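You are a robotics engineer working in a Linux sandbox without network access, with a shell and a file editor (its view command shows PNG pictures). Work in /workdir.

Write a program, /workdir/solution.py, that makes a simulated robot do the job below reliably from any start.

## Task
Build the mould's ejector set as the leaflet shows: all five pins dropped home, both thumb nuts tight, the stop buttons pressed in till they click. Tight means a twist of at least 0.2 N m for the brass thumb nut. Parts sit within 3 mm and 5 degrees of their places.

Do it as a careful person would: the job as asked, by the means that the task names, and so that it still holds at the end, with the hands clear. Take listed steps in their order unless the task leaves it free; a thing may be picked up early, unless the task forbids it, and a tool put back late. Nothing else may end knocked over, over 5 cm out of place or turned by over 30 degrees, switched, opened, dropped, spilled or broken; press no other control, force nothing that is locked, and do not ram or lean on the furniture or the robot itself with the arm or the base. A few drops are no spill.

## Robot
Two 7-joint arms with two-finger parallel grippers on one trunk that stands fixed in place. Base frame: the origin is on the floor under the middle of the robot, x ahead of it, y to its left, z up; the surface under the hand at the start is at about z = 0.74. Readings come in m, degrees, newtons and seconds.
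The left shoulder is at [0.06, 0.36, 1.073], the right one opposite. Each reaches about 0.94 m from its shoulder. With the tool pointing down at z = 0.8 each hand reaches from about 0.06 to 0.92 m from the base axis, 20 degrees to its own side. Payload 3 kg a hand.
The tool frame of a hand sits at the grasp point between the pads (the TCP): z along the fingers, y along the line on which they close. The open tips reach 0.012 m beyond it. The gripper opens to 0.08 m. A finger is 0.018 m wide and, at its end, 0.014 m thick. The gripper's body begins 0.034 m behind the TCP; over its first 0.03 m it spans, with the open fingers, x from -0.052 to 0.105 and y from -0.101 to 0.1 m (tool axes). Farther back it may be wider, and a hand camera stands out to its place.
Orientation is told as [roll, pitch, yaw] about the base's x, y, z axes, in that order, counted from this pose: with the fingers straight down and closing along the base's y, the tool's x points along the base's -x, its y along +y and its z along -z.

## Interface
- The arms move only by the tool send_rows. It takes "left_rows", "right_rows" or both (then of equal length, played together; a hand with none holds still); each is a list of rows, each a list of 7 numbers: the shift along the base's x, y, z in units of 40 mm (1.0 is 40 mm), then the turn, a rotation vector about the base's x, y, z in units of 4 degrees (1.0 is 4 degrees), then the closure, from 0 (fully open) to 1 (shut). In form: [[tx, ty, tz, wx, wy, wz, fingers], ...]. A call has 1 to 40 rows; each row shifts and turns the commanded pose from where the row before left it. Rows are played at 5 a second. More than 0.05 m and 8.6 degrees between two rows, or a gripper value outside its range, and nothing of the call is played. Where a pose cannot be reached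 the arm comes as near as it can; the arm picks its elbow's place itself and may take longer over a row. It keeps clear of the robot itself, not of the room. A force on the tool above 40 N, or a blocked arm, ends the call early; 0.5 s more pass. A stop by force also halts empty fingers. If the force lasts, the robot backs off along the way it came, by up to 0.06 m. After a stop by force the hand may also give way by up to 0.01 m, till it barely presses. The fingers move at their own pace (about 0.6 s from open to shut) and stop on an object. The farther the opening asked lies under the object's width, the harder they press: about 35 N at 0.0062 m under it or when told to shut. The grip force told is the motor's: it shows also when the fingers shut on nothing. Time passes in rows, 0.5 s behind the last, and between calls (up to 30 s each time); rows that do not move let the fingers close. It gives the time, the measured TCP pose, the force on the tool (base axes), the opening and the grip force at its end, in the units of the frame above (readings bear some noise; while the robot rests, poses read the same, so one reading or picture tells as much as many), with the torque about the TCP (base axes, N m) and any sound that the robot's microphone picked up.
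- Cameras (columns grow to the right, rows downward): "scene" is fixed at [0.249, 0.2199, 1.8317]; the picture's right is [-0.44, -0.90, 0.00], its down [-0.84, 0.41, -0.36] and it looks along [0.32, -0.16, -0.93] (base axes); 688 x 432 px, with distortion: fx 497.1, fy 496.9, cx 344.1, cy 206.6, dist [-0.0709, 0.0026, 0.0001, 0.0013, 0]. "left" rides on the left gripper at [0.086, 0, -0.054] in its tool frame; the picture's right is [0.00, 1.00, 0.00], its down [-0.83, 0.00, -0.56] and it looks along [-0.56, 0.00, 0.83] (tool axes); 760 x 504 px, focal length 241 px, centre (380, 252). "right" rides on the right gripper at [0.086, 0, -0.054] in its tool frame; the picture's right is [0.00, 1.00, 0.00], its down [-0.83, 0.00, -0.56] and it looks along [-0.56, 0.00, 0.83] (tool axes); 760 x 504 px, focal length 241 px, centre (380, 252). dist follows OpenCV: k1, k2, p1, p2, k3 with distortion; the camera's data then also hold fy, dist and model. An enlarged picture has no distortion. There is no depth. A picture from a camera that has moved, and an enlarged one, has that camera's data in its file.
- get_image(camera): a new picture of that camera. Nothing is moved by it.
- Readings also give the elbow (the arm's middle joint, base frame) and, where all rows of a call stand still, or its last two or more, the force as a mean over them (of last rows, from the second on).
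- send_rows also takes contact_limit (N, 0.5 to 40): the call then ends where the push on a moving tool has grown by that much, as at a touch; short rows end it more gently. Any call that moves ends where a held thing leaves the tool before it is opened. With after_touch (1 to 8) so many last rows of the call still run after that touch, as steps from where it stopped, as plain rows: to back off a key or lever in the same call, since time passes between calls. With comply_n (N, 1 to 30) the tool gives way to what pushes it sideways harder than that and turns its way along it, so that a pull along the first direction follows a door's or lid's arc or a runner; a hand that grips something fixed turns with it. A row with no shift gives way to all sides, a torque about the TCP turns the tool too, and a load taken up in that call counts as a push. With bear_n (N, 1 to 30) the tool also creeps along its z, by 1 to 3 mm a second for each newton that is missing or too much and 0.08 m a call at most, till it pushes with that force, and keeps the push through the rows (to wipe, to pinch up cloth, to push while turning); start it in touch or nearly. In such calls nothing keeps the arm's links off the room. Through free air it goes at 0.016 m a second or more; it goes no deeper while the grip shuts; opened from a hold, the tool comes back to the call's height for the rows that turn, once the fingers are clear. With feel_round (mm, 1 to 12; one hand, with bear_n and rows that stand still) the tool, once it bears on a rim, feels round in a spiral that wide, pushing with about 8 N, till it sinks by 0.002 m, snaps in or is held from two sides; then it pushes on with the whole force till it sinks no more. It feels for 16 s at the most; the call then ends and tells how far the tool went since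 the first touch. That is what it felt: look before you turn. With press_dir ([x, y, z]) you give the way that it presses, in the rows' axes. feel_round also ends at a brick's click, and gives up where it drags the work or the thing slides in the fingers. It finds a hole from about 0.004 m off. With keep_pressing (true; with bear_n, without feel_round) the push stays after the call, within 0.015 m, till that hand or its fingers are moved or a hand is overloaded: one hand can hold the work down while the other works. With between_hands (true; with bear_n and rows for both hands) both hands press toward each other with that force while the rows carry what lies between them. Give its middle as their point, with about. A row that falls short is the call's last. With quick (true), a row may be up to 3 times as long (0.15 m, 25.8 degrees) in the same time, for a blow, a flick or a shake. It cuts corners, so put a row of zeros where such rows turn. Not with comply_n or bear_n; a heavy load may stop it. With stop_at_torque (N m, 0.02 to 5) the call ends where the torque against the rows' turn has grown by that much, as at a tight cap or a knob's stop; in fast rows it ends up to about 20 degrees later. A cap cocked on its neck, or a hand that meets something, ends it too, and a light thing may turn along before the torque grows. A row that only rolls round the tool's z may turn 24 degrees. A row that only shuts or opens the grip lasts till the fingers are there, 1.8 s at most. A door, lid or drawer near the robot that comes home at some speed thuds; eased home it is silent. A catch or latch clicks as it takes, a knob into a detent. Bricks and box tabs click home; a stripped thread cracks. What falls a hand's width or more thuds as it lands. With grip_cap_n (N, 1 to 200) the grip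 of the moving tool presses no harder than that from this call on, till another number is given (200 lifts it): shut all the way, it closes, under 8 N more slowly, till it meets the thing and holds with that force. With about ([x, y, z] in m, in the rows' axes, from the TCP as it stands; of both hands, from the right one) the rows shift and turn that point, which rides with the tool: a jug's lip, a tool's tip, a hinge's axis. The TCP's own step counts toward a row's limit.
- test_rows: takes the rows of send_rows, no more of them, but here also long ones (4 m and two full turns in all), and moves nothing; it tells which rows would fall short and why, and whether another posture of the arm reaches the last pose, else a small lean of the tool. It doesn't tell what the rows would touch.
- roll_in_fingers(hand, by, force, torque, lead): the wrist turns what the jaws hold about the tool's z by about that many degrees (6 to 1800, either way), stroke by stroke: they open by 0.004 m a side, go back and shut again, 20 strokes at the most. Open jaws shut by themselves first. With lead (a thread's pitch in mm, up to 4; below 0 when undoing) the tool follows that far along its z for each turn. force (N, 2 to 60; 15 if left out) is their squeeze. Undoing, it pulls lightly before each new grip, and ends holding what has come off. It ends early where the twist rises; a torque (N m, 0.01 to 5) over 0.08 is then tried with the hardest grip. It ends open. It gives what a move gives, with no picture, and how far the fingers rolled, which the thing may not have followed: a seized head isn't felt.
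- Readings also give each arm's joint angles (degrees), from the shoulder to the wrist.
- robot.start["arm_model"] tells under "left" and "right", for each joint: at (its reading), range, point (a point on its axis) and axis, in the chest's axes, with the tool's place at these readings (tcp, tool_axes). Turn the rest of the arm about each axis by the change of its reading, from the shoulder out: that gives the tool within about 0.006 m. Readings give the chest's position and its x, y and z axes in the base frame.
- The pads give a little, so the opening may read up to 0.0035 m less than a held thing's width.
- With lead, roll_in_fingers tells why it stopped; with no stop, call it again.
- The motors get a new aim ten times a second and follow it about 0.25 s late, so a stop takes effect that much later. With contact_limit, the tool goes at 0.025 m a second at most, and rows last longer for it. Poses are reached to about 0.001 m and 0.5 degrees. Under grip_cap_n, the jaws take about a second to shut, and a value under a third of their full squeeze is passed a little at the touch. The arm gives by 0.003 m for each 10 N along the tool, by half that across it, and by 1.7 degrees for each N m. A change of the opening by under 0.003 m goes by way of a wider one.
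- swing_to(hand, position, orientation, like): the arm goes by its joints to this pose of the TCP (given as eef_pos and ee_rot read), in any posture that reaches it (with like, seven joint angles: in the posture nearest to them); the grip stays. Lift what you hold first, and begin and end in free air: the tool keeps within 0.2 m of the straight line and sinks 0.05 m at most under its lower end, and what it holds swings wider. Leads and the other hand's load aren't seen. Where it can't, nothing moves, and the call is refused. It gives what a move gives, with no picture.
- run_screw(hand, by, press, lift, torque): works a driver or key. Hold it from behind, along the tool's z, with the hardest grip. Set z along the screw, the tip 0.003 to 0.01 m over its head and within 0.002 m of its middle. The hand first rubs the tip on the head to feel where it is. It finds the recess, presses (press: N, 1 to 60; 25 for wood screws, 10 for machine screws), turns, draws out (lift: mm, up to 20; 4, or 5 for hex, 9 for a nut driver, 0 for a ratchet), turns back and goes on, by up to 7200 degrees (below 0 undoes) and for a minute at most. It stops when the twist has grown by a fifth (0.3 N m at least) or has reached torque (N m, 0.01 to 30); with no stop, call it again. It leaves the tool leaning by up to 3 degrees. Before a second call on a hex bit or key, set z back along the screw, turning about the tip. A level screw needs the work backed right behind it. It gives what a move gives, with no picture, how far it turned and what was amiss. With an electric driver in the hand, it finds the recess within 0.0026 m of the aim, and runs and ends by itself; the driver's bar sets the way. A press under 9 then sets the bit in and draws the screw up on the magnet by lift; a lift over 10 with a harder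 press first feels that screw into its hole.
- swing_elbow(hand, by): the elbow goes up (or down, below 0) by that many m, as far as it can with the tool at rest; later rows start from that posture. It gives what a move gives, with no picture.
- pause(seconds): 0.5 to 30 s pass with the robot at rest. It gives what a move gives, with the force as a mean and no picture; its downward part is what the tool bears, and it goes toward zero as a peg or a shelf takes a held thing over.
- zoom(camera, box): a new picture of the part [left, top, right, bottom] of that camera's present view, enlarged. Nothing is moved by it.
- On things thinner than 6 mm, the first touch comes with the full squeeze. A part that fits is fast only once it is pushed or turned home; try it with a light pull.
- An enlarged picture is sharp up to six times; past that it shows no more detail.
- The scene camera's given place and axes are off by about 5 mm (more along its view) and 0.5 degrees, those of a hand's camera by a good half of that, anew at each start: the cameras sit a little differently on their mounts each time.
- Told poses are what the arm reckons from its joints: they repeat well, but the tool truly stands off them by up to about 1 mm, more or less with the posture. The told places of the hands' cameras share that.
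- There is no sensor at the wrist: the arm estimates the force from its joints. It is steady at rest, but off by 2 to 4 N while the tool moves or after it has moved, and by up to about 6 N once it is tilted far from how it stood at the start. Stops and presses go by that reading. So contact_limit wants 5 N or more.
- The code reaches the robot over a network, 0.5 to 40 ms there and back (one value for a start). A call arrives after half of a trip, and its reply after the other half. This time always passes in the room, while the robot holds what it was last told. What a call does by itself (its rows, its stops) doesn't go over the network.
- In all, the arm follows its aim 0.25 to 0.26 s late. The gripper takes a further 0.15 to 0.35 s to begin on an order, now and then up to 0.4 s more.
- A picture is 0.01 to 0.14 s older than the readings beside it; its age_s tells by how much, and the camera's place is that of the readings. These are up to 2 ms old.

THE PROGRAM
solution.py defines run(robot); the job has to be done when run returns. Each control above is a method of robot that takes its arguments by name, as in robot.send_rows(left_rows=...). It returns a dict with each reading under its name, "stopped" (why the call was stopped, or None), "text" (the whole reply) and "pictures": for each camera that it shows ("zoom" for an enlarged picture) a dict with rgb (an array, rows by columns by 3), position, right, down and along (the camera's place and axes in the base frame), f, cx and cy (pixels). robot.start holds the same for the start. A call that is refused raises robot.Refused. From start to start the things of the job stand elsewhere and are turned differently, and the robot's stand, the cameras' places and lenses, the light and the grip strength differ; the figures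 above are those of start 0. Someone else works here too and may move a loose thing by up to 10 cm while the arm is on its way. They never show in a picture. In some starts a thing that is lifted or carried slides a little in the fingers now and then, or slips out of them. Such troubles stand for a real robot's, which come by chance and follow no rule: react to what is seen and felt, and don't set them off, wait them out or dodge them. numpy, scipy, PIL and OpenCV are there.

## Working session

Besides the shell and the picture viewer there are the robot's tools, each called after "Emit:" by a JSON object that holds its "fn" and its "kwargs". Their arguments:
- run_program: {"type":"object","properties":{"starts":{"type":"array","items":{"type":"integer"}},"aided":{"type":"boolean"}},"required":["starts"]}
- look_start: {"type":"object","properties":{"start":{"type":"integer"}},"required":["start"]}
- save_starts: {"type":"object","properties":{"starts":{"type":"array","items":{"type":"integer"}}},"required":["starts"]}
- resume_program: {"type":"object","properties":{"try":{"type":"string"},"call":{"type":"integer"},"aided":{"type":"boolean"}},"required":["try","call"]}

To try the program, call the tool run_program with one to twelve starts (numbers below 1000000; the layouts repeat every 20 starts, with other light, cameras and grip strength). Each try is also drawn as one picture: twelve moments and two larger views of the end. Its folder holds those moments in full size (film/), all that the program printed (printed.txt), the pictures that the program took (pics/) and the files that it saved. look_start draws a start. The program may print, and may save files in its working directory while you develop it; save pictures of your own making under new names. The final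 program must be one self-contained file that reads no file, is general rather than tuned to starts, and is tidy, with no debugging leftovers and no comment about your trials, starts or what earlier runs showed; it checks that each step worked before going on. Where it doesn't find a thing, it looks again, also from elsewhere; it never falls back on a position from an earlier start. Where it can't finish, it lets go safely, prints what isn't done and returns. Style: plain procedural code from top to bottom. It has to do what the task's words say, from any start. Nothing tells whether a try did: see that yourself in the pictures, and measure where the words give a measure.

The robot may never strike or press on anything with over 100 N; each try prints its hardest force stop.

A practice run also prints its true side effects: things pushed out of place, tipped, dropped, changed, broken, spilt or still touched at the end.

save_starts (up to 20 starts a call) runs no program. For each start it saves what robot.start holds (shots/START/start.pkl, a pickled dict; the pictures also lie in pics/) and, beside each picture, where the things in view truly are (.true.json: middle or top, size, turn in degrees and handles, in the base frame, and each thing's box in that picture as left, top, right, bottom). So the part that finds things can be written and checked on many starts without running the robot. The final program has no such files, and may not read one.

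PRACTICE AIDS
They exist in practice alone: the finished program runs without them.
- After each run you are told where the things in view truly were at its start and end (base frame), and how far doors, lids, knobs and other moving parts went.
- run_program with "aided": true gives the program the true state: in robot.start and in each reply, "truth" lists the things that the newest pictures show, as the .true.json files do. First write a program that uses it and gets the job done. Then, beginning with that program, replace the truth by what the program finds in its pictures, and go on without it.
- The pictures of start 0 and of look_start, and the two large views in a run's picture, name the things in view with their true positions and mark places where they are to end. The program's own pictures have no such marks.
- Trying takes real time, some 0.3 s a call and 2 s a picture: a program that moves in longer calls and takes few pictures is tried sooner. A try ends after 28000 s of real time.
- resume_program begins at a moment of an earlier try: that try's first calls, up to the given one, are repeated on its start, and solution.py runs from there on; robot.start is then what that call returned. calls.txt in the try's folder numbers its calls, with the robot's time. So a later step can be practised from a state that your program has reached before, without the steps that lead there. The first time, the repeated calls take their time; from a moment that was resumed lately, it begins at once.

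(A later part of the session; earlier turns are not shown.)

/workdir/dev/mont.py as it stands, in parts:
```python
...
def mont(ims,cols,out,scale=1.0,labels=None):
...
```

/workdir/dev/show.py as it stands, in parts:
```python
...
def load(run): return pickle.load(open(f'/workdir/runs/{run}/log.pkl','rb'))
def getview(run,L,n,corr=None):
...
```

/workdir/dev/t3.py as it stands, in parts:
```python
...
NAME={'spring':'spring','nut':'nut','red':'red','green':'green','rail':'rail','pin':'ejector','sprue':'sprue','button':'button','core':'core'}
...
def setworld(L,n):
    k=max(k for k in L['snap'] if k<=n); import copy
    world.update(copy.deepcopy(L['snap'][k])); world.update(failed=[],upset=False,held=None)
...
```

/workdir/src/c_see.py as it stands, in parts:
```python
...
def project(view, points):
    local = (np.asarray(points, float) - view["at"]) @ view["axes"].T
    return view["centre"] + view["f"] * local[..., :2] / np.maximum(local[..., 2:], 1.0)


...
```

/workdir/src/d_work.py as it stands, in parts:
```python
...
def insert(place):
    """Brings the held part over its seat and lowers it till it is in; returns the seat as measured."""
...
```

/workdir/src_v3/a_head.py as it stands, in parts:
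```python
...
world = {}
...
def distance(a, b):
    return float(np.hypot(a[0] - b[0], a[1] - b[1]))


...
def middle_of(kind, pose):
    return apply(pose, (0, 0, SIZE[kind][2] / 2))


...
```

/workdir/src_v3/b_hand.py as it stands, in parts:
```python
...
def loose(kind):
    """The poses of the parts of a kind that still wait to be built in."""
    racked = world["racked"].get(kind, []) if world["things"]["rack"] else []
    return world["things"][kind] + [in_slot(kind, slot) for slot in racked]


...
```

Emit:
{"fn": "run_program", "kwargs": {"starts": [0,1,2,3,4,5,6,7,8,9,10,11], "aided": true}}

```text
start 0: the program ran to its end; ended at 116 s after 77 calls; force stops 0; side effects: none; picture: runs/031_start0/film.png
truly, at the start (base frame, m): mould core plate middle [0.511, 0.082, 0.803], turned 122.0 degrees; ejector pin middle [0.566, -0.092, 0.79], turned -81.0 degrees; ejector pin middle [0.573, -0.142, 0.79], turned -81.0 degrees; ejector pin middle [0.581, -0.191, 0.79], turned -81.0 degrees; ejector pin middle [0.588, -0.241, 0.79], turned -81.0 degrees; bronze sprue pin middle [0.518, -0.115, 0.79], turned -81.0 degrees; die spring middle [0.683, -0.048, 0.755], turned 60.0 degrees; spacer rail middle [0.503, 0.483, 0.771], turned -62.0 degrees; die spring middle [0.703, -0.101, 0.755], turned -18.0 degrees; spacer rail middle [0.715, 0.192, 0.771], turned -27.0 degrees; red retainer plate middle [0.498, 0.258, 0.757], turned -8.0 degrees; green back plate middle [0.682, 0.388, 0.746], turned 94.0 degrees; brass thumb nut middle [0.724, 0.082, 0.747], turned -55.0 degrees; black stop button middle [0.528, -0.179, 0.78], turned -81.0 degrees; brass thumb nut middle [0.666, -0.326, 0.747], turned -84.0 degrees; black stop button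 middle [0.536, -0.233, 0.78], turned -81.0 degrees
truly, at the end (base frame, m): mould core plate middle [0.511, 0.082, 0.803], turned 122.0 degrees; ejector pin middle [0.566, -0.092, 0.79], turned -81.0 degrees; ejector pin middle [0.573, -0.142, 0.79], turned -81.0 degrees; ejector pin middle [0.58, -0.191, 0.79], turned -81.0 degrees; ejector pin middle [0.588, -0.241, 0.79], turned -81.0 degrees; bronze sprue pin middle [0.518, -0.115, 0.79], turned -81.0 degrees; die spring middle [0.683, -0.048, 0.755], turned 60.0 degrees; spacer rail middle [0.503, 0.483, 0.771], turned -62.0 degrees; die spring middle [0.703, -0.101, 0.755], turned -18.0 degrees; spacer rail middle [0.715, 0.192, 0.771], turned -27.0 degrees; red retainer plate middle [0.498, 0.258, 0.757], turned -8.0 degrees; green back plate middle [0.682, 0.388, 0.746], turned 94.0 degrees; brass thumb nut middle [0.791, 0.092, 0.747], turned -56.0 degrees; black stop button middle [0.528, -0.179, 0.78], turned -81.0 degrees; brass thumb nut middle [0.585, -0.118, 0.787], turned -83.0 degrees; black stop button middle [0.5, 0.035, 0.822], turned -82.0 degrees
#42 DROP button [495.  84. 895.] [([0.5, 0.035, 0.822], -82.0, 0)]
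#67 DROP nut [575. -94. 891.] [([0.585, -0.118, 0.787], -83.0, 0)]
#77 mishap the nut is not where it was

start 1: the program ran to its end; ended at 123 s after 85 calls; force stops 0; side effects: none; picture: runs/031_start1/film.png
truly, at the start (base frame, m): mould core plate middle [0.461, 0.079, 0.803], turned -51.0 degrees; ejector pin middle [0.647, -0.101, 0.79], turned -92.0 degrees; ejector pin middle [0.645, -0.151, 0.79], turned -92.0 degrees; ejector pin middle [0.644, -0.201, 0.79], turned -92.0 degrees; ejector pin middle [0.643, -0.251, 0.79], turned -92.0 degrees; bronze sprue pin middle [0.597, -0.115, 0.79], turned -92.0 degrees; die spring middle [0.664, 0.014, 0.755], turned -91.0 degrees; spacer rail middle [0.704, 0.476, 0.771], turned -140.0 degrees; die spring middle [0.612, 0.119, 0.755], turned 115.0 degrees; spacer rail middle [0.499, 0.392, 0.771], turned 17.0 degrees; red retainer plate middle [0.679, 0.264, 0.757], turned -96.0 degrees; green back plate middle [0.381, 0.321, 0.746], turned -91.0 degrees; brass thumb nut middle [0.504, -0.251, 0.747], turned 149.0 degrees; black stop button middle [0.595, -0.18, 0.78], turned -92.0 degrees; brass thumb nut middle [0.383, -0.097, 0.747], turned -160.0 degrees; black stop button middle [0.593, -0.235, 0.78], turned -92.0 degrees
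truly, at the end (base frame, m): mould core plate middle [0.461, 0.079, 0.803], turned -51.0 degrees; ejector pin middle [0.647, -0.101, 0.79], turned -92.0 degrees; ejector pin middle [0.645, -0.151, 0.79], turned -92.0 degrees; ejector pin middle [0.644, -0.201, 0.79], turned -92.0 degrees; ejector pin middle [0.643, -0.251, 0.79], turned -92.0 degrees; bronze sprue pin middle [0.597, -0.115, 0.79], turned -92.0 degrees; die spring middle [0.664, 0.014, 0.755], turned -91.0 degrees; spacer rail middle [0.704, 0.476, 0.771], turned -140.0 degrees; die spring middle [0.612, 0.119, 0.755], turned 115.0 degrees; spacer rail middle [0.499, 0.392, 0.771], turned 17.0 degrees; red retainer plate middle [0.679, 0.264, 0.757], turned -96.0 degrees; green back plate middle [0.381, 0.321, 0.746], turned -91.0 degrees; brass thumb nut middle [0.472, -0.051, 0.747], turned 148.0 degrees; black stop button middle [0.595, -0.18, 0.78], turned -92.0 degrees; brass thumb nut middle [0.426, -0.026, 0.747], turned -160.0 degrees; black stop button middle [0.518, -0.027, 0.748], turned -24.0 degrees
#42 DROP button [483.  20. 910.] [([0.518, -0.027, 0.748], -24.0, 90)]
#63 DROP nut [461.   4. 883.] [([0.472, -0.051, 0.747], 148.0, 0)]
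#81 DROP nut [447.   7. 880.] [([0.426, -0.026, 0.747], -160.0, 0)]

start 2: the program ran to its end; ended at 107 s after 77 calls; force stops 0; side effects: none; picture: runs/031_start2/film.png
truly, at the start (base frame, m): mould core plate middle [0.626, 0.026, 0.803], turned 4.0 degrees; ejector pin middle [0.698, -0.183, 0.79], turned -85.0 degrees; ejector pin middle [0.702, -0.233, 0.79], turned -85.0 degrees; ejector pin middle [0.706, -0.283, 0.79], turned -85.0 degrees; ejector pin middle [0.71, -0.333, 0.79], turned -85.0 degrees; bronze sprue pin middle [0.649, -0.202, 0.79], turned -85.0 degrees; die spring middle [0.527, -0.46, 0.755], turned 27.0 degrees; spacer rail middle [0.608, 0.485, 0.771], turned 42.0 degrees; die spring middle [0.516, -0.256, 0.755], turned -138.0 degrees; spacer rail middle [0.626, 0.267, 0.771], turned 128.0 degrees; red retainer plate middle [0.561, 0.157, 0.757], turned -2.0 degrees; green back plate middle [0.398, 0.211, 0.746], turned -114.0 degrees; brass thumb nut middle [0.534, -0.108, 0.747], turned -173.0 degrees; black stop button middle [0.654, -0.267, 0.78], turned -85.0 degrees; brass thumb nut middle [0.434, -0.13, 0.747], turned 1.0 degrees; black stop button middle [0.659, -0.322, 0.78], turned -85.0 degrees
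truly, at the end (base frame, m): 
#42 DROP button [561.   5. 902.] [([0.557, -0.084, 0.747], -129.0, 57)]
#63 DROP nut [573. -28. 879.] []
#77 DROP nut [572. -31. 876.] []

start 3: the program ran to its end; ended at 125 s after 90 calls; force stops 0; side effects: none; picture: runs/031_start3/film.png
truly, at the start (base frame, m): mould core plate middle [0.61, -0.075, 0.803], turned -103.0 degrees; ejector pin middle [0.75, -0.273, 0.79], turned -96.0 degrees; ejector pin middle [0.745, -0.323, 0.79], turned -96.0 degrees; ejector pin middle [0.739, -0.373, 0.79], turned -96.0 degrees; ejector pin middle [0.734, -0.422, 0.79], turned -96.0 degrees; bronze sprue pin middle [0.699, -0.283, 0.79], turned -96.0 degrees; die spring middle [0.505, -0.336, 0.755], turned 126.0 degrees; spacer rail middle [0.483, 0.068, 0.771], turned -6.0 degrees; die spring middle [0.468, -0.066, 0.755], turned -167.0 degrees; spacer rail middle [0.84, 0.395, 0.771], turned 69.0 degrees; red retainer plate middle [0.668, 0.148, 0.757], turned 136.0 degrees; green back plate middle [0.564, 0.453, 0.746], turned 131.0 degrees; brass thumb nut middle [0.453, -0.181, 0.747], turned -118.0 degrees; black stop button middle [0.692, -0.348, 0.78], turned -96.0 degrees; brass thumb nut middle [0.515, -0.25, 0.747], turned 16.0 degrees; black stop button middle [0.686, -0.402, 0.78], turned -96.0 degrees
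truly, at the end (base frame, m): mould core plate middle [0.61, -0.075, 0.803], turned -103.0 degrees; ejector pin middle [0.75, -0.273, 0.79], turned -96.0 degrees; ejector pin middle [0.745, -0.323, 0.79], turned -96.0 degrees; ejector pin middle [0.739, -0.373, 0.79], turned -96.0 degrees; ejector pin middle [0.734, -0.422, 0.79], turned -96.0 degrees; bronze sprue pin middle [0.699, -0.283, 0.79], turned -96.0 degrees; die spring middle [0.505, -0.336, 0.755], turned 126.0 degrees; spacer rail middle [0.483, 0.068, 0.771], turned -6.0 degrees; die spring middle [0.468, -0.066, 0.755], turned -167.0 degrees; spacer rail middle [0.84, 0.395, 0.771], turned 69.0 degrees; red retainer plate middle [0.668, 0.148, 0.757], turned 136.0 degrees; green back plate middle [0.564, 0.453, 0.746], turned 131.0 degrees; brass thumb nut middle [0.608, -0.236, 0.747], turned 160.0 degrees; black stop button middle [0.692, -0.348, 0.78], turned -96.0 degrees; brass thumb nut middle [0.598, -0.082, 0.82], turned 15.0 degrees; black stop button middle [0.683, -0.371, 0.789], turned -96.0 degrees
#45 DROP button [ 676. -303.  875.] [([0.683, -0.371, 0.789], -96.0, 0)]
#65 DROP nut [615. -48. 905.] [([0.598, -0.082, 0.82], 15.0, 0)]
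#86 DROP nut [ 604. -100.  905.] [([0.608, -0.236, 0.747], 160.0, 180)]

start 4: the program ran to its end; ended at 127 s after 88 calls; force stops 0; side effects: none; picture: runs/031_start4/film.png
truly, at the start (base frame, m): mould core plate middle [0.507, 0.014, 0.803], turned 98.0 degrees; ejector pin middle [0.616, -0.163, 0.79], turned -87.0 degrees; ejector pin middle [0.618, -0.213, 0.79], turned -87.0 degrees; ejector pin middle [0.621, -0.263, 0.79], turned -87.0 degrees; ejector pin middle [0.624, -0.313, 0.79], turned -87.0 degrees; bronze sprue pin middle [0.567, -0.18, 0.79], turned -87.0 degrees; die spring middle [0.612, 0.003, 0.755], turned 99.0 degrees; spacer rail middle [0.412, 0.485, 0.771], turned -60.0 degrees; die spring middle [0.495, -0.155, 0.755], turned -146.0 degrees; spacer rail middle [0.696, 0.374, 0.771], turned -23.0 degrees; red retainer plate middle [0.354, 0.071, 0.757], turned -111.0 degrees; green back plate middle [0.601, 0.251, 0.746], turned -170.0 degrees; brass thumb nut middle [0.462, -0.216, 0.747], turned -44.0 degrees; black stop button middle [0.57, -0.245, 0.78], turned -87.0 degrees; brass thumb nut middle [0.373, -0.212, 0.747], turned 62.0 degrees; black stop button middle [0.573, -0.3, 0.78], turned -87.0 degrees
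truly, at the end (base frame, m): mould core plate middle [0.507, 0.014, 0.803], turned 98.0 degrees; ejector pin middle [0.616, -0.163, 0.79], turned -87.0 degrees; ejector pin middle [0.618, -0.213, 0.79], turned -87.0 degrees; ejector pin middle [0.621, -0.263, 0.79], turned -87.0 degrees; bronze sprue pin middle [0.567, -0.18, 0.79], turned -87.0 degrees; die spring middle [0.612, 0.003, 0.755], turned 99.0 degrees; spacer rail middle [0.412, 0.485, 0.771], turned -60.0 degrees; die spring middle [0.495, -0.155, 0.755], turned -146.0 degrees; spacer rail middle [0.696, 0.374, 0.771], turned -23.0 degrees; red retainer plate middle [0.354, 0.071, 0.757], turned -111.0 degrees; green back plate middle [0.601, 0.251, 0.746], turned -170.0 degrees; brass thumb nut middle [0.485, -0.076, 0.82], turned -44.0 degrees; black stop button middle [0.57, -0.245, 0.78], turned -87.0 degrees; brass thumb nut middle [0.428, -0.051, 0.753], turned 27.0 degrees; black stop button middle [0.515, 0.077, 0.822], turned -86.0 degrees; pin block middle [0.596, -0.239, 0.76], turned -87.0 degrees
#44 DROP button [514.  89. 910.] [([0.515, 0.077, 0.822], -86.0, 0)]
#65 DROP nut [494. -24. 900.] [([0.485, -0.076, 0.82], -44.0, 0)]
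#84 DROP nut [492. -42. 898.] [([0.428, -0.051, 0.753], 27.0, 90)]

start 5: the program ran to its end; ended at 128 s after 87 calls; force stops 0; side effects: none; picture: runs/031_start5/film.png
truly, at the start (base frame, m): mould core plate middle [0.506, 0.092, 0.803], turned 147.0 degrees; ejector pin middle [0.638, -0.214, 0.79], turned -109.0 degrees; ejector pin middle [0.621, -0.261, 0.79], turned -109.0 degrees; ejector pin middle [0.605, -0.308, 0.79], turned -109.0 degrees; ejector pin middle [0.588, -0.356, 0.79], turned -109.0 degrees; bronze sprue pin middle [0.586, -0.212, 0.79], turned -109.0 degrees; die spring middle [0.404, -0.286, 0.755], turned 76.0 degrees; spacer rail middle [0.528, 0.479, 0.771], turned -176.0 degrees; die spring middle [0.657, -0.11, 0.755], turned -137.0 degrees; spacer rail middle [0.751, 0.426, 0.771], turned -115.0 degrees; red retainer plate middle [0.518, 0.251, 0.757], turned 0.0 degrees; green back plate middle [0.518, 0.343, 0.746], turned -166.0 degrees; brass thumb nut middle [0.409, -0.198, 0.747], turned 122.0 degrees; black stop button middle [0.564, -0.273, 0.78], turned -109.0 degrees; brass thumb nut middle [0.716, 0.02, 0.747], turned -60.0 degrees; black stop button middle [0.546, -0.325, 0.78], turned -109.0 degrees
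truly, at the end (base frame, m): mould core plate middle [0.506, 0.092, 0.803], turned 147.0 degrees; ejector pin middle [0.638, -0.214, 0.79], turned -109.0 degrees; ejector pin middle [0.621, -0.261, 0.79], turned -109.0 degrees; ejector pin middle [0.605, -0.308, 0.79], turned -109.0 degrees; ejector pin middle [0.588, -0.356, 0.79], turned -109.0 degrees; bronze sprue pin middle [0.586, -0.212, 0.79], turned -109.0 degrees; die spring middle [0.404, -0.286, 0.755], turned 76.0 degrees; spacer rail middle [0.528, 0.479, 0.771], turned -176.0 degrees; die spring middle [0.657, -0.11, 0.755], turned -137.0 degrees; spacer rail middle [0.751, 0.426, 0.771], turned -115.0 degrees; red retainer plate middle [0.518, 0.251, 0.757], turned 0.0 degrees; green back plate middle [0.518, 0.343, 0.746], turned -166.0 degrees; brass thumb nut middle [0.498, -0.042, 0.747], turned 77.0 degrees; black stop button middle [0.564, -0.273, 0.78], turned -109.0 degrees; brass thumb nut middle [0.618, 0.051, 0.747], turned -60.0 degrees; black stop button middle [0.481, 0.01, 0.749], turned -108.0 degrees
#43 DROP button [474.  45. 898.] [([0.481, 0.01, 0.749], -108.0, 0)]
#63 DROP nut [458.   5. 879.] [([0.498, -0.042, 0.747], 77.0, 180)]
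#83 DROP nut [590.  59. 898.] [([0.618, 0.051, 0.747], -60.0, 0)]

start 6: the program ran to its end; ended at 121 s after 85 calls; force stops 0; side effects: mould nut1 on the floor; picture: runs/031_start6/film.png
truly, at the start (base frame, m): mould core plate middle [0.491, -0.022, 0.803], turned -11.0 degrees; ejector pin middle [0.539, -0.151, 0.79], turned -80.0 degrees; ejector pin middle [0.547, -0.2, 0.79], turned -80.0 degrees; ejector pin middle [0.556, -0.249, 0.79], turned -80.0 degrees; ejector pin middle [0.564, -0.298, 0.79], turned -80.0 degrees; bronze sprue pin middle [0.492, -0.174, 0.79], turned -80.0 degrees; die spring middle [0.394, -0.243, 0.755], turned -140.0 degrees; spacer rail middle [0.46, 0.485, 0.771], turned 174.0 degrees; die spring middle [0.54, 0.099, 0.755], turned -42.0 degrees; spacer rail middle [0.729, 0.43, 0.771], turned 118.0 degrees; red retainer plate middle [0.543, 0.162, 0.757], turned 1.0 degrees; green back plate middle [0.578, 0.378, 0.746], turned 155.0 degrees; brass thumb nut middle [0.632, -0.093, 0.747], turned 79.0 degrees; black stop button middle [0.503, -0.238, 0.78], turned -80.0 degrees; brass thumb nut middle [0.488, -0.37, 0.747], turned -165.0 degrees; black stop button middle [0.512, -0.292, 0.78], turned -80.0 degrees
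truly, at the end (base frame, m): mould core plate middle [0.491, -0.022, 0.803], turned -11.0 degrees; ejector pin middle [0.539, -0.151, 0.79], turned -80.0 degrees; ejector pin middle [0.547, -0.2, 0.79], turned -80.0 degrees; ejector pin middle [0.556, -0.249, 0.79], turned -80.0 degrees; ejector pin middle [0.564, -0.298, 0.79], turned -80.0 degrees; bronze sprue pin middle [0.492, -0.174, 0.79], turned -81.0 degrees; die spring middle [0.394, -0.243, 0.755], turned -140.0 degrees; spacer rail middle [0.46, 0.485, 0.771], turned 174.0 degrees; die spring middle [0.54, 0.099, 0.755], turned -42.0 degrees; spacer rail middle [0.729, 0.43, 0.771], turned 118.0 degrees; red retainer plate middle [0.543, 0.162, 0.757], turned 1.0 degrees; green back plate middle [0.578, 0.378, 0.746], turned 155.0 degrees; brass thumb nut middle [0.633, -0.091, 0.747], turned 79.0 degrees; black stop button middle [0.503, -0.238, 0.78], turned -81.0 degrees; black stop button middle [0.519, -0.213, 0.788], turned 0.0 degrees; pin block middle [0.528, -0.228, 0.76], turned -80.0 degrees
#42 DROP button [ 472. -158.  899.] [([0.493, -0.226, 0.789], -79.0, 0)]
#62 DROP nut [ 471. -114.  883.] [([0.271, 0.064, 0.013], 132.0, 90)]
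#81 DROP nut [603. -78. 894.] [([0.633, -0.091, 0.747], 79.0, 0)]

start 7: the program ran to its end; ended at 120 s after 73 calls; force stops 0; side effects: none; picture: runs/031_start7/film.png
truly, at the start (base frame, m): mould core plate middle [0.492, -0.086, 0.803], turned -81.0 degrees; ejector pin middle [0.537, -0.24, 0.79], turned -85.0 degrees; ejector pin middle [0.541, -0.289, 0.79], turned -85.0 degrees; ejector pin middle [0.546, -0.339, 0.79], turned -85.0 degrees; ejector pin middle [0.55, -0.389, 0.79], turned -85.0 degrees; bronze sprue pin middle [0.488, -0.259, 0.79], turned -85.0 degrees; die spring middle [0.65, -0.346, 0.755], turned -154.0 degrees; spacer rail middle [0.465, 0.126, 0.771], turned 147.0 degrees; die spring middle [0.541, -0.508, 0.755], turned -121.0 degrees; spacer rail middle [0.357, 0.27, 0.771], turned -156.0 degrees; red retainer plate middle [0.338, -0.144, 0.757], turned 76.0 degrees; green back plate middle [0.307, 0.088, 0.746], turned -122.0 degrees; brass thumb nut middle [0.307, -0.316, 0.747], turned 148.0 degrees; black stop button middle [0.494, -0.324, 0.78], turned -85.0 degrees; brass thumb nut middle [0.651, -0.302, 0.747], turned 101.0 degrees; black stop button middle [0.499, -0.378, 0.78], turned -85.0 degrees
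truly, at the end (base frame, m): mould core plate middle [0.492, -0.086, 0.803], turned -81.0 degrees; ejector pin middle [0.537, -0.24, 0.79], turned -85.0 degrees; ejector pin middle [0.541, -0.289, 0.79], turned -85.0 degrees; ejector pin middle [0.546, -0.339, 0.79], turned -85.0 degrees; ejector pin middle [0.55, -0.389, 0.79], turned -85.0 degrees; bronze sprue pin middle [0.488, -0.259, 0.79], turned -85.0 degrees; die spring middle [0.65, -0.346, 0.755], turned -154.0 degrees; spacer rail middle [0.465, 0.126, 0.771], turned 147.0 degrees; die spring middle [0.541, -0.508, 0.755], turned -121.0 degrees; spacer rail middle [0.357, 0.27, 0.771], turned -156.0 degrees; red retainer plate middle [0.338, -0.144, 0.757], turned 76.0 degrees; green back plate middle [0.307, 0.088, 0.746], turned -122.0 degrees; brass thumb nut middle [0.412, -0.169, 0.747], turned 148.0 degrees; black stop button middle [0.494, -0.324, 0.78], turned -85.0 degrees; brass thumb nut middle [0.651, -0.302, 0.747], turned 101.0 degrees; black stop button middle [0.498, -0.28, 0.789], turned -84.0 degrees
#42 DROP button [ 498. -211.  909.] [([0.498, -0.28, 0.789], -84.0, 0)]
#68 DROP nut [ 447. -118.  888.] [([0.412, -0.169, 0.747], 148.0, 0)]

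start 8: the program ran to its end; ended at 126 s after 85 calls; force stops 0; side effects: none; picture: runs/031_start8/film.png
truly, at the start (base frame, m): mould core plate middle [0.63, 0.035, 0.803], turned -100.0 degrees; ejector pin middle [0.615, -0.163, 0.79], turned -83.0 degrees; ejector pin middle [0.621, -0.212, 0.79], turned -83.0 degrees; ejector pin middle [0.627, -0.262, 0.79], turned -83.0 degrees; ejector pin middle [0.634, -0.311, 0.79], turned -83.0 degrees; bronze sprue pin middle [0.567, -0.184, 0.79], turned -83.0 degrees; die spring middle [0.465, -0.328, 0.755], turned 69.0 degrees; spacer rail middle [0.649, 0.299, 0.771], turned -62.0 degrees; die spring middle [0.471, -0.124, 0.755], turned 157.0 degrees; spacer rail middle [0.515, 0.469, 0.771], turned 179.0 degrees; red retainer plate middle [0.449, 0.198, 0.757], turned 52.0 degrees; green back plate middle [0.489, 0.358, 0.746], turned 162.0 degrees; brass thumb nut middle [0.39, 0.006, 0.747], turned -116.0 degrees; black stop button middle [0.575, -0.248, 0.78], turned -83.0 degrees; brass thumb nut middle [0.696, -0.212, 0.747], turned -160.0 degrees; black stop button middle [0.582, -0.303, 0.78], turned -83.0 degrees
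truly, at the end (base frame, m): mould core plate middle [0.63, 0.035, 0.803], turned -100.0 degrees; ejector pin middle [0.615, -0.163, 0.79], turned -83.0 degrees; ejector pin middle [0.621, -0.212, 0.79], turned -83.0 degrees; ejector pin middle [0.627, -0.262, 0.79], turned -83.0 degrees; ejector pin middle [0.634, -0.311, 0.79], turned -83.0 degrees; bronze sprue pin middle [0.567, -0.184, 0.79], turned -83.0 degrees; die spring middle [0.465, -0.328, 0.755], turned 69.0 degrees; spacer rail middle [0.649, 0.299, 0.771], turned -62.0 degrees; die spring middle [0.471, -0.124, 0.755], turned 157.0 degrees; spacer rail middle [0.515, 0.469, 0.771], turned 179.0 degrees; red retainer plate middle [0.449, 0.198, 0.757], turned 52.0 degrees; green back plate middle [0.489, 0.358, 0.746], turned 162.0 degrees; brass thumb nut middle [0.407, 0.007, 0.747], turned -116.0 degrees; black stop button middle [0.575, -0.248, 0.78], turned -83.0 degrees; brass thumb nut middle [0.693, -0.197, 0.747], turned -160.0 degrees; pin block middle [0.6, -0.24, 0.76], turned -83.0 degrees
#43 DROP button [633. -31. 909.] [([0.626, -0.114, 0.749], 86.0, 180)]
#63 DROP nut [ 675. -120.  853.] [([0.693, -0.197, 0.747], -160.0, 0)]
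#81 DROP nut [490.   9. 861.] [([0.407, 0.007, 0.747], -116.0, 0)]

start 9: the program ran to its end; ended at 117 s after 85 calls; force stops 0; side effects: none; picture: runs/031_start9/film.png
truly, at the start (base frame, m): mould core plate middle [0.299, -0.041, 0.803], turned -95.0 degrees; ejector pin middle [0.563, -0.198, 0.79], turned -101.0 degrees; ejector pin middle [0.554, -0.247, 0.79], turned -101.0 degrees; ejector pin middle [0.544, -0.296, 0.79], turned -101.0 degrees; ejector pin middle [0.534, -0.345, 0.79], turned -101.0 degrees; bronze sprue pin middle [0.512, -0.203, 0.79], turned -101.0 degrees; die spring middle [0.547, -0.445, 0.755], turned -134.0 degrees; spacer rail middle [0.531, 0.338, 0.771], turned 51.0 degrees; die spring middle [0.458, -0.055, 0.755], turned 125.0 degrees; spacer rail middle [0.491, 0.503, 0.771], turned 167.0 degrees; red retainer plate middle [0.488, 0.156, 0.757], turned -140.0 degrees; green back plate middle [0.337, 0.272, 0.746], turned 73.0 degrees; brass thumb nut middle [0.544, 0.025, 0.747], turned 4.0 degrees; black stop button middle [0.499, -0.267, 0.78], turned -101.0 degrees; brass thumb nut middle [0.385, -0.211, 0.747], turned 15.0 degrees; black stop button middle [0.488, -0.321, 0.78], turned -101.0 degrees
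truly, at the end (base frame, m): mould core plate middle [0.299, -0.041, 0.803], turned -95.0 degrees; ejector pin middle [0.563, -0.198, 0.79], turned -101.0 degrees; ejector pin middle [0.554, -0.247, 0.79], turned -101.0 degrees; ejector pin middle [0.544, -0.296, 0.79], turned -101.0 degrees; ejector pin middle [0.534, -0.345, 0.79], turned -101.0 degrees; bronze sprue pin middle [0.512, -0.203, 0.79], turned -101.0 degrees; die spring middle [0.547, -0.445, 0.755], turned -134.0 degrees; spacer rail middle [0.531, 0.338, 0.771], turned 51.0 degrees; die spring middle [0.458, -0.055, 0.755], turned 125.0 degrees; spacer rail middle [0.491, 0.503, 0.771], turned 167.0 degrees; red retainer plate middle [0.488, 0.156, 0.757], turned -140.0 degrees; green back plate middle [0.337, 0.272, 0.746], turned 73.0 degrees; brass thumb nut middle [0.543, 0.025, 0.747], turned 4.0 degrees; black stop button middle [0.499, -0.267, 0.78], turned -101.0 degrees; brass thumb nut middle [0.377, -0.18, 0.747], turned 16.0 degrees; black stop button middle [0.409, -0.161, 0.748], turned -158.0 degrees
#42 DROP button [367. -65. 886.] [([0.409, -0.161, 0.748], -158.0, 90)]
#62 DROP nut [ 348. -126.  877.] [([0.377, -0.18, 0.747], 16.0, 0)]
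#81 DROP nut [482.   2. 847.] [([0.543, 0.025, 0.747], 4.0, 0)]

start 10: the program ran to its end; ended at 108 s after 71 calls; force stops 0; side effects: none; picture: runs/031_start10/film.png
truly, at the start (base frame, m): mould core plate middle [0.571, 0.097, 0.803], turned 2.0 degrees; ejector pin middle [0.587, -0.176, 0.79], turned -90.0 degrees; ejector pin middle [0.587, -0.226, 0.79], turned -90.0 degrees; ejector pin middle [0.587, -0.276, 0.79], turned -90.0 degrees; ejector pin middle [0.587, -0.326, 0.79], turned -90.0 degrees; bronze sprue pin middle [0.537, -0.191, 0.79], turned -90.0 degrees; die spring middle [0.451, -0.272, 0.755], turned 32.0 degrees; spacer rail middle [0.462, 0.307, 0.771], turned -110.0 degrees; die spring middle [0.66, -0.131, 0.755], turned -136.0 degrees; spacer rail middle [0.448, 0.473, 0.771], turned 11.0 degrees; red retainer plate middle [0.661, 0.232, 0.757], turned 15.0 degrees; green back plate middle [0.669, 0.396, 0.746], turned 138.0 degrees; brass thumb nut middle [0.395, -0.118, 0.747], turned 73.0 degrees; black stop button middle [0.537, -0.256, 0.78], turned -90.0 degrees; brass thumb nut middle [0.376, -0.456, 0.747], turned -112.0 degrees; black stop button middle [0.537, -0.311, 0.78], turned -90.0 degrees
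truly, at the end (base frame, m): mould core plate middle [0.571, 0.097, 0.803], turned 2.0 degrees; ejector pin middle [0.587, -0.175, 0.79], turned -52.0 degrees; bronze sprue pin middle [0.537, -0.191, 0.79], turned -66.0 degrees; die spring middle [0.451, -0.272, 0.755], turned 32.0 degrees; spacer rail middle [0.462, 0.307, 0.771], turned -110.0 degrees; die spring middle [0.66, -0.131, 0.755], turned -136.0 degrees; spacer rail middle [0.448, 0.473, 0.771], turned 11.0 degrees; red retainer plate middle [0.661, 0.232, 0.757], turned 15.0 degrees; green back plate middle [0.669, 0.396, 0.746], turned 138.0 degrees; brass thumb nut middle [0.412, -0.167, 0.747], turned 76.0 degrees; brass thumb nut middle [0.555, 0.031, 0.747], turned 60.0 degrees; black stop button middle [0.513, 0.01, 0.749], turned 85.0 degrees; pin block middle [0.563, -0.251, 0.76], turned -90.0 degrees
#42 DROP button [507.   7. 900.] [([0.535, -0.273, 0.789], 72.0, 180)]
#62 DROP nut [533.  63. 902.] [([0.555, 0.031, 0.747], 60.0, 180)]
#71 mishap the nut is not where it was

start 11: the program ran to its end; ended at 130 s after 85 calls; force stops 0; side effects: none; picture: runs/031_start11/film.png
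truly, at the start (base frame, m): mould core plate middle [0.612, -0.031, 0.803], turned -171.0 degrees; ejector pin middle [0.572, -0.235, 0.79], turned -90.0 degrees; ejector pin middle [0.572, -0.285, 0.79], turned -90.0 degrees; ejector pin middle [0.573, -0.335, 0.79], turned -90.0 degrees; ejector pin middle [0.573, -0.385, 0.79], turned -90.0 degrees; bronze sprue pin middle [0.522, -0.25, 0.79], turned -90.0 degrees; die spring middle [0.41, 0.044, 0.755], turned 102.0 degrees; spacer rail middle [0.472, 0.448, 0.771], turned 61.0 degrees; die spring middle [0.792, -0.3, 0.755], turned -91.0 degrees; spacer rail middle [0.702, 0.189, 0.771], turned 97.0 degrees; red retainer plate middle [0.455, 0.207, 0.757], turned 6.0 degrees; green back plate middle [0.525, 0.312, 0.746], turned -11.0 degrees; brass thumb nut middle [0.47, 0.117, 0.747], turned 64.0 degrees; black stop button middle [0.523, -0.315, 0.78], turned -90.0 degrees; brass thumb nut middle [0.441, -0.128, 0.747], turned 57.0 degrees; black stop button middle [0.523, -0.37, 0.78], turned -90.0 degrees
truly, at the end (base frame, m): mould core plate middle [0.612, -0.031, 0.803], turned -171.0 degrees; ejector pin middle [0.572, -0.235, 0.79], turned -90.0 degrees; ejector pin middle [0.572, -0.285, 0.79], turned -90.0 degrees; ejector pin middle [0.573, -0.335, 0.79], turned -90.0 degrees; ejector pin middle [0.573, -0.385, 0.79], turned -90.0 degrees; bronze sprue pin middle [0.522, -0.25, 0.79], turned -90.0 degrees; die spring middle [0.41, 0.044, 0.755], turned 102.0 degrees; spacer rail middle [0.472, 0.448, 0.771], turned 61.0 degrees; die spring middle [0.792, -0.3, 0.755], turned -91.0 degrees; spacer rail middle [0.702, 0.189, 0.771], turned 97.0 degrees; red retainer plate middle [0.455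, 0.209, 0.757], turned 7.0 degrees; green back plate middle [0.525, 0.312, 0.746], turned -11.0 degrees; brass thumb nut middle [0.509, 0.158, 0.747], turned 53.0 degrees; black stop button middle [0.523, -0.315, 0.78], turned -90.0 degrees; brass thumb nut middle [0.566, -0.065, 0.82], turned 56.0 degrees; black stop button middle [0.635, -0.142, 0.749], turned -89.0 degrees
#42 DROP button [657. -96. 895.] [([0.635, -0.142, 0.749], -89.0, 0)]
#62 DROP nut [611. -42. 902.] [([0.566, -0.065, 0.82], 56.0, 0)]
#81 DROP nut [586. -35. 905.] [([0.509, 0.158, 0.747], 53.0, 0)]
```

```bash
cd /workdir && cat > dev/crops.py <<'E'
"""crops round the dropped small parts of run 031: crops.py kind"""
import sys; sys.path.insert(0,'/workdir/dev')
from t3 import *
def cases(kind,glb='031_*'):
    out=[]
    for run in sorted(glob.glob('/workdir/runs/'+glb)):
        run=run.split('/')[-1]; L=load(run)
        drops=[int(l.split()[0][1:]) for l in open(f'/workdir/runs/{run}/printed.txt') if 'DROP '+kind in l]
        ends=sorted(L['snap'])+[9999]
        for n in drops:
            n0=max(k for k in ends if k<=n-2); n1=min(k for k in ends if k>n)
            setworld(L,n0)
            ns=[e[1] for e in L['log'] if e[0]=='view' and n0<e[1]<=n1]
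            T=[t for e in L['log'] if e[0]=='call' and e[1] in ns[1:] for t in e[4].get('truth',[]) if NAME[kind] in t['name']]
            T=[t for t in T if not any(np.linalg.norm(1000*np.array(t['centre'])-middle_of(kind,q))<8 for q in loose(kind)) and not any(distance(1000*np.array(t['centre']),q)<8 for q in world['x'])]
            if T and T[-1]['centre'][2]>0.7: out.append((run,n0,ns,T[-1]))
    return out
if __name__=='__main__':
    kind=sys.argv[1]; ims=[]; names=[]
    for run,n0,ns,t in cases(kind):
        if (t['tilt']>5)!=(sys.argv[2]=='1'): continue
        L=load(run)
        for n in (ns+ns[-1:]*3)[:4 if kind=='button' else 3]:
            v=getview(run,L,n); c=1000*np.array(t['centre']); p=project(v,c); r=int(30*v['f']/((c-v['at'])@v['axes'][2]))
            im=cv2.getRectSubPix(v['raw']['rgb'],(2*r,2*r),(float(p[0]),float(p[1]))); im=cv2.resize(im,(240,240),interpolation=cv2.INTER_CUBIC)
            ims.append((255*(im/255.)**0.7).astype(np.uint8)); names.append('%s:%d t%d r%d'%(run[9:],n,t['tilt'],r))
    mont(ims,4 if kind=='button' else 6,'/workdir/pics/m.png',1.0,names)
E
python3 dev/crops.py button 1 && cp pics/m.png pics/m1.png && python3 dev/crops.py nut 1
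```

```text
(no output)
```

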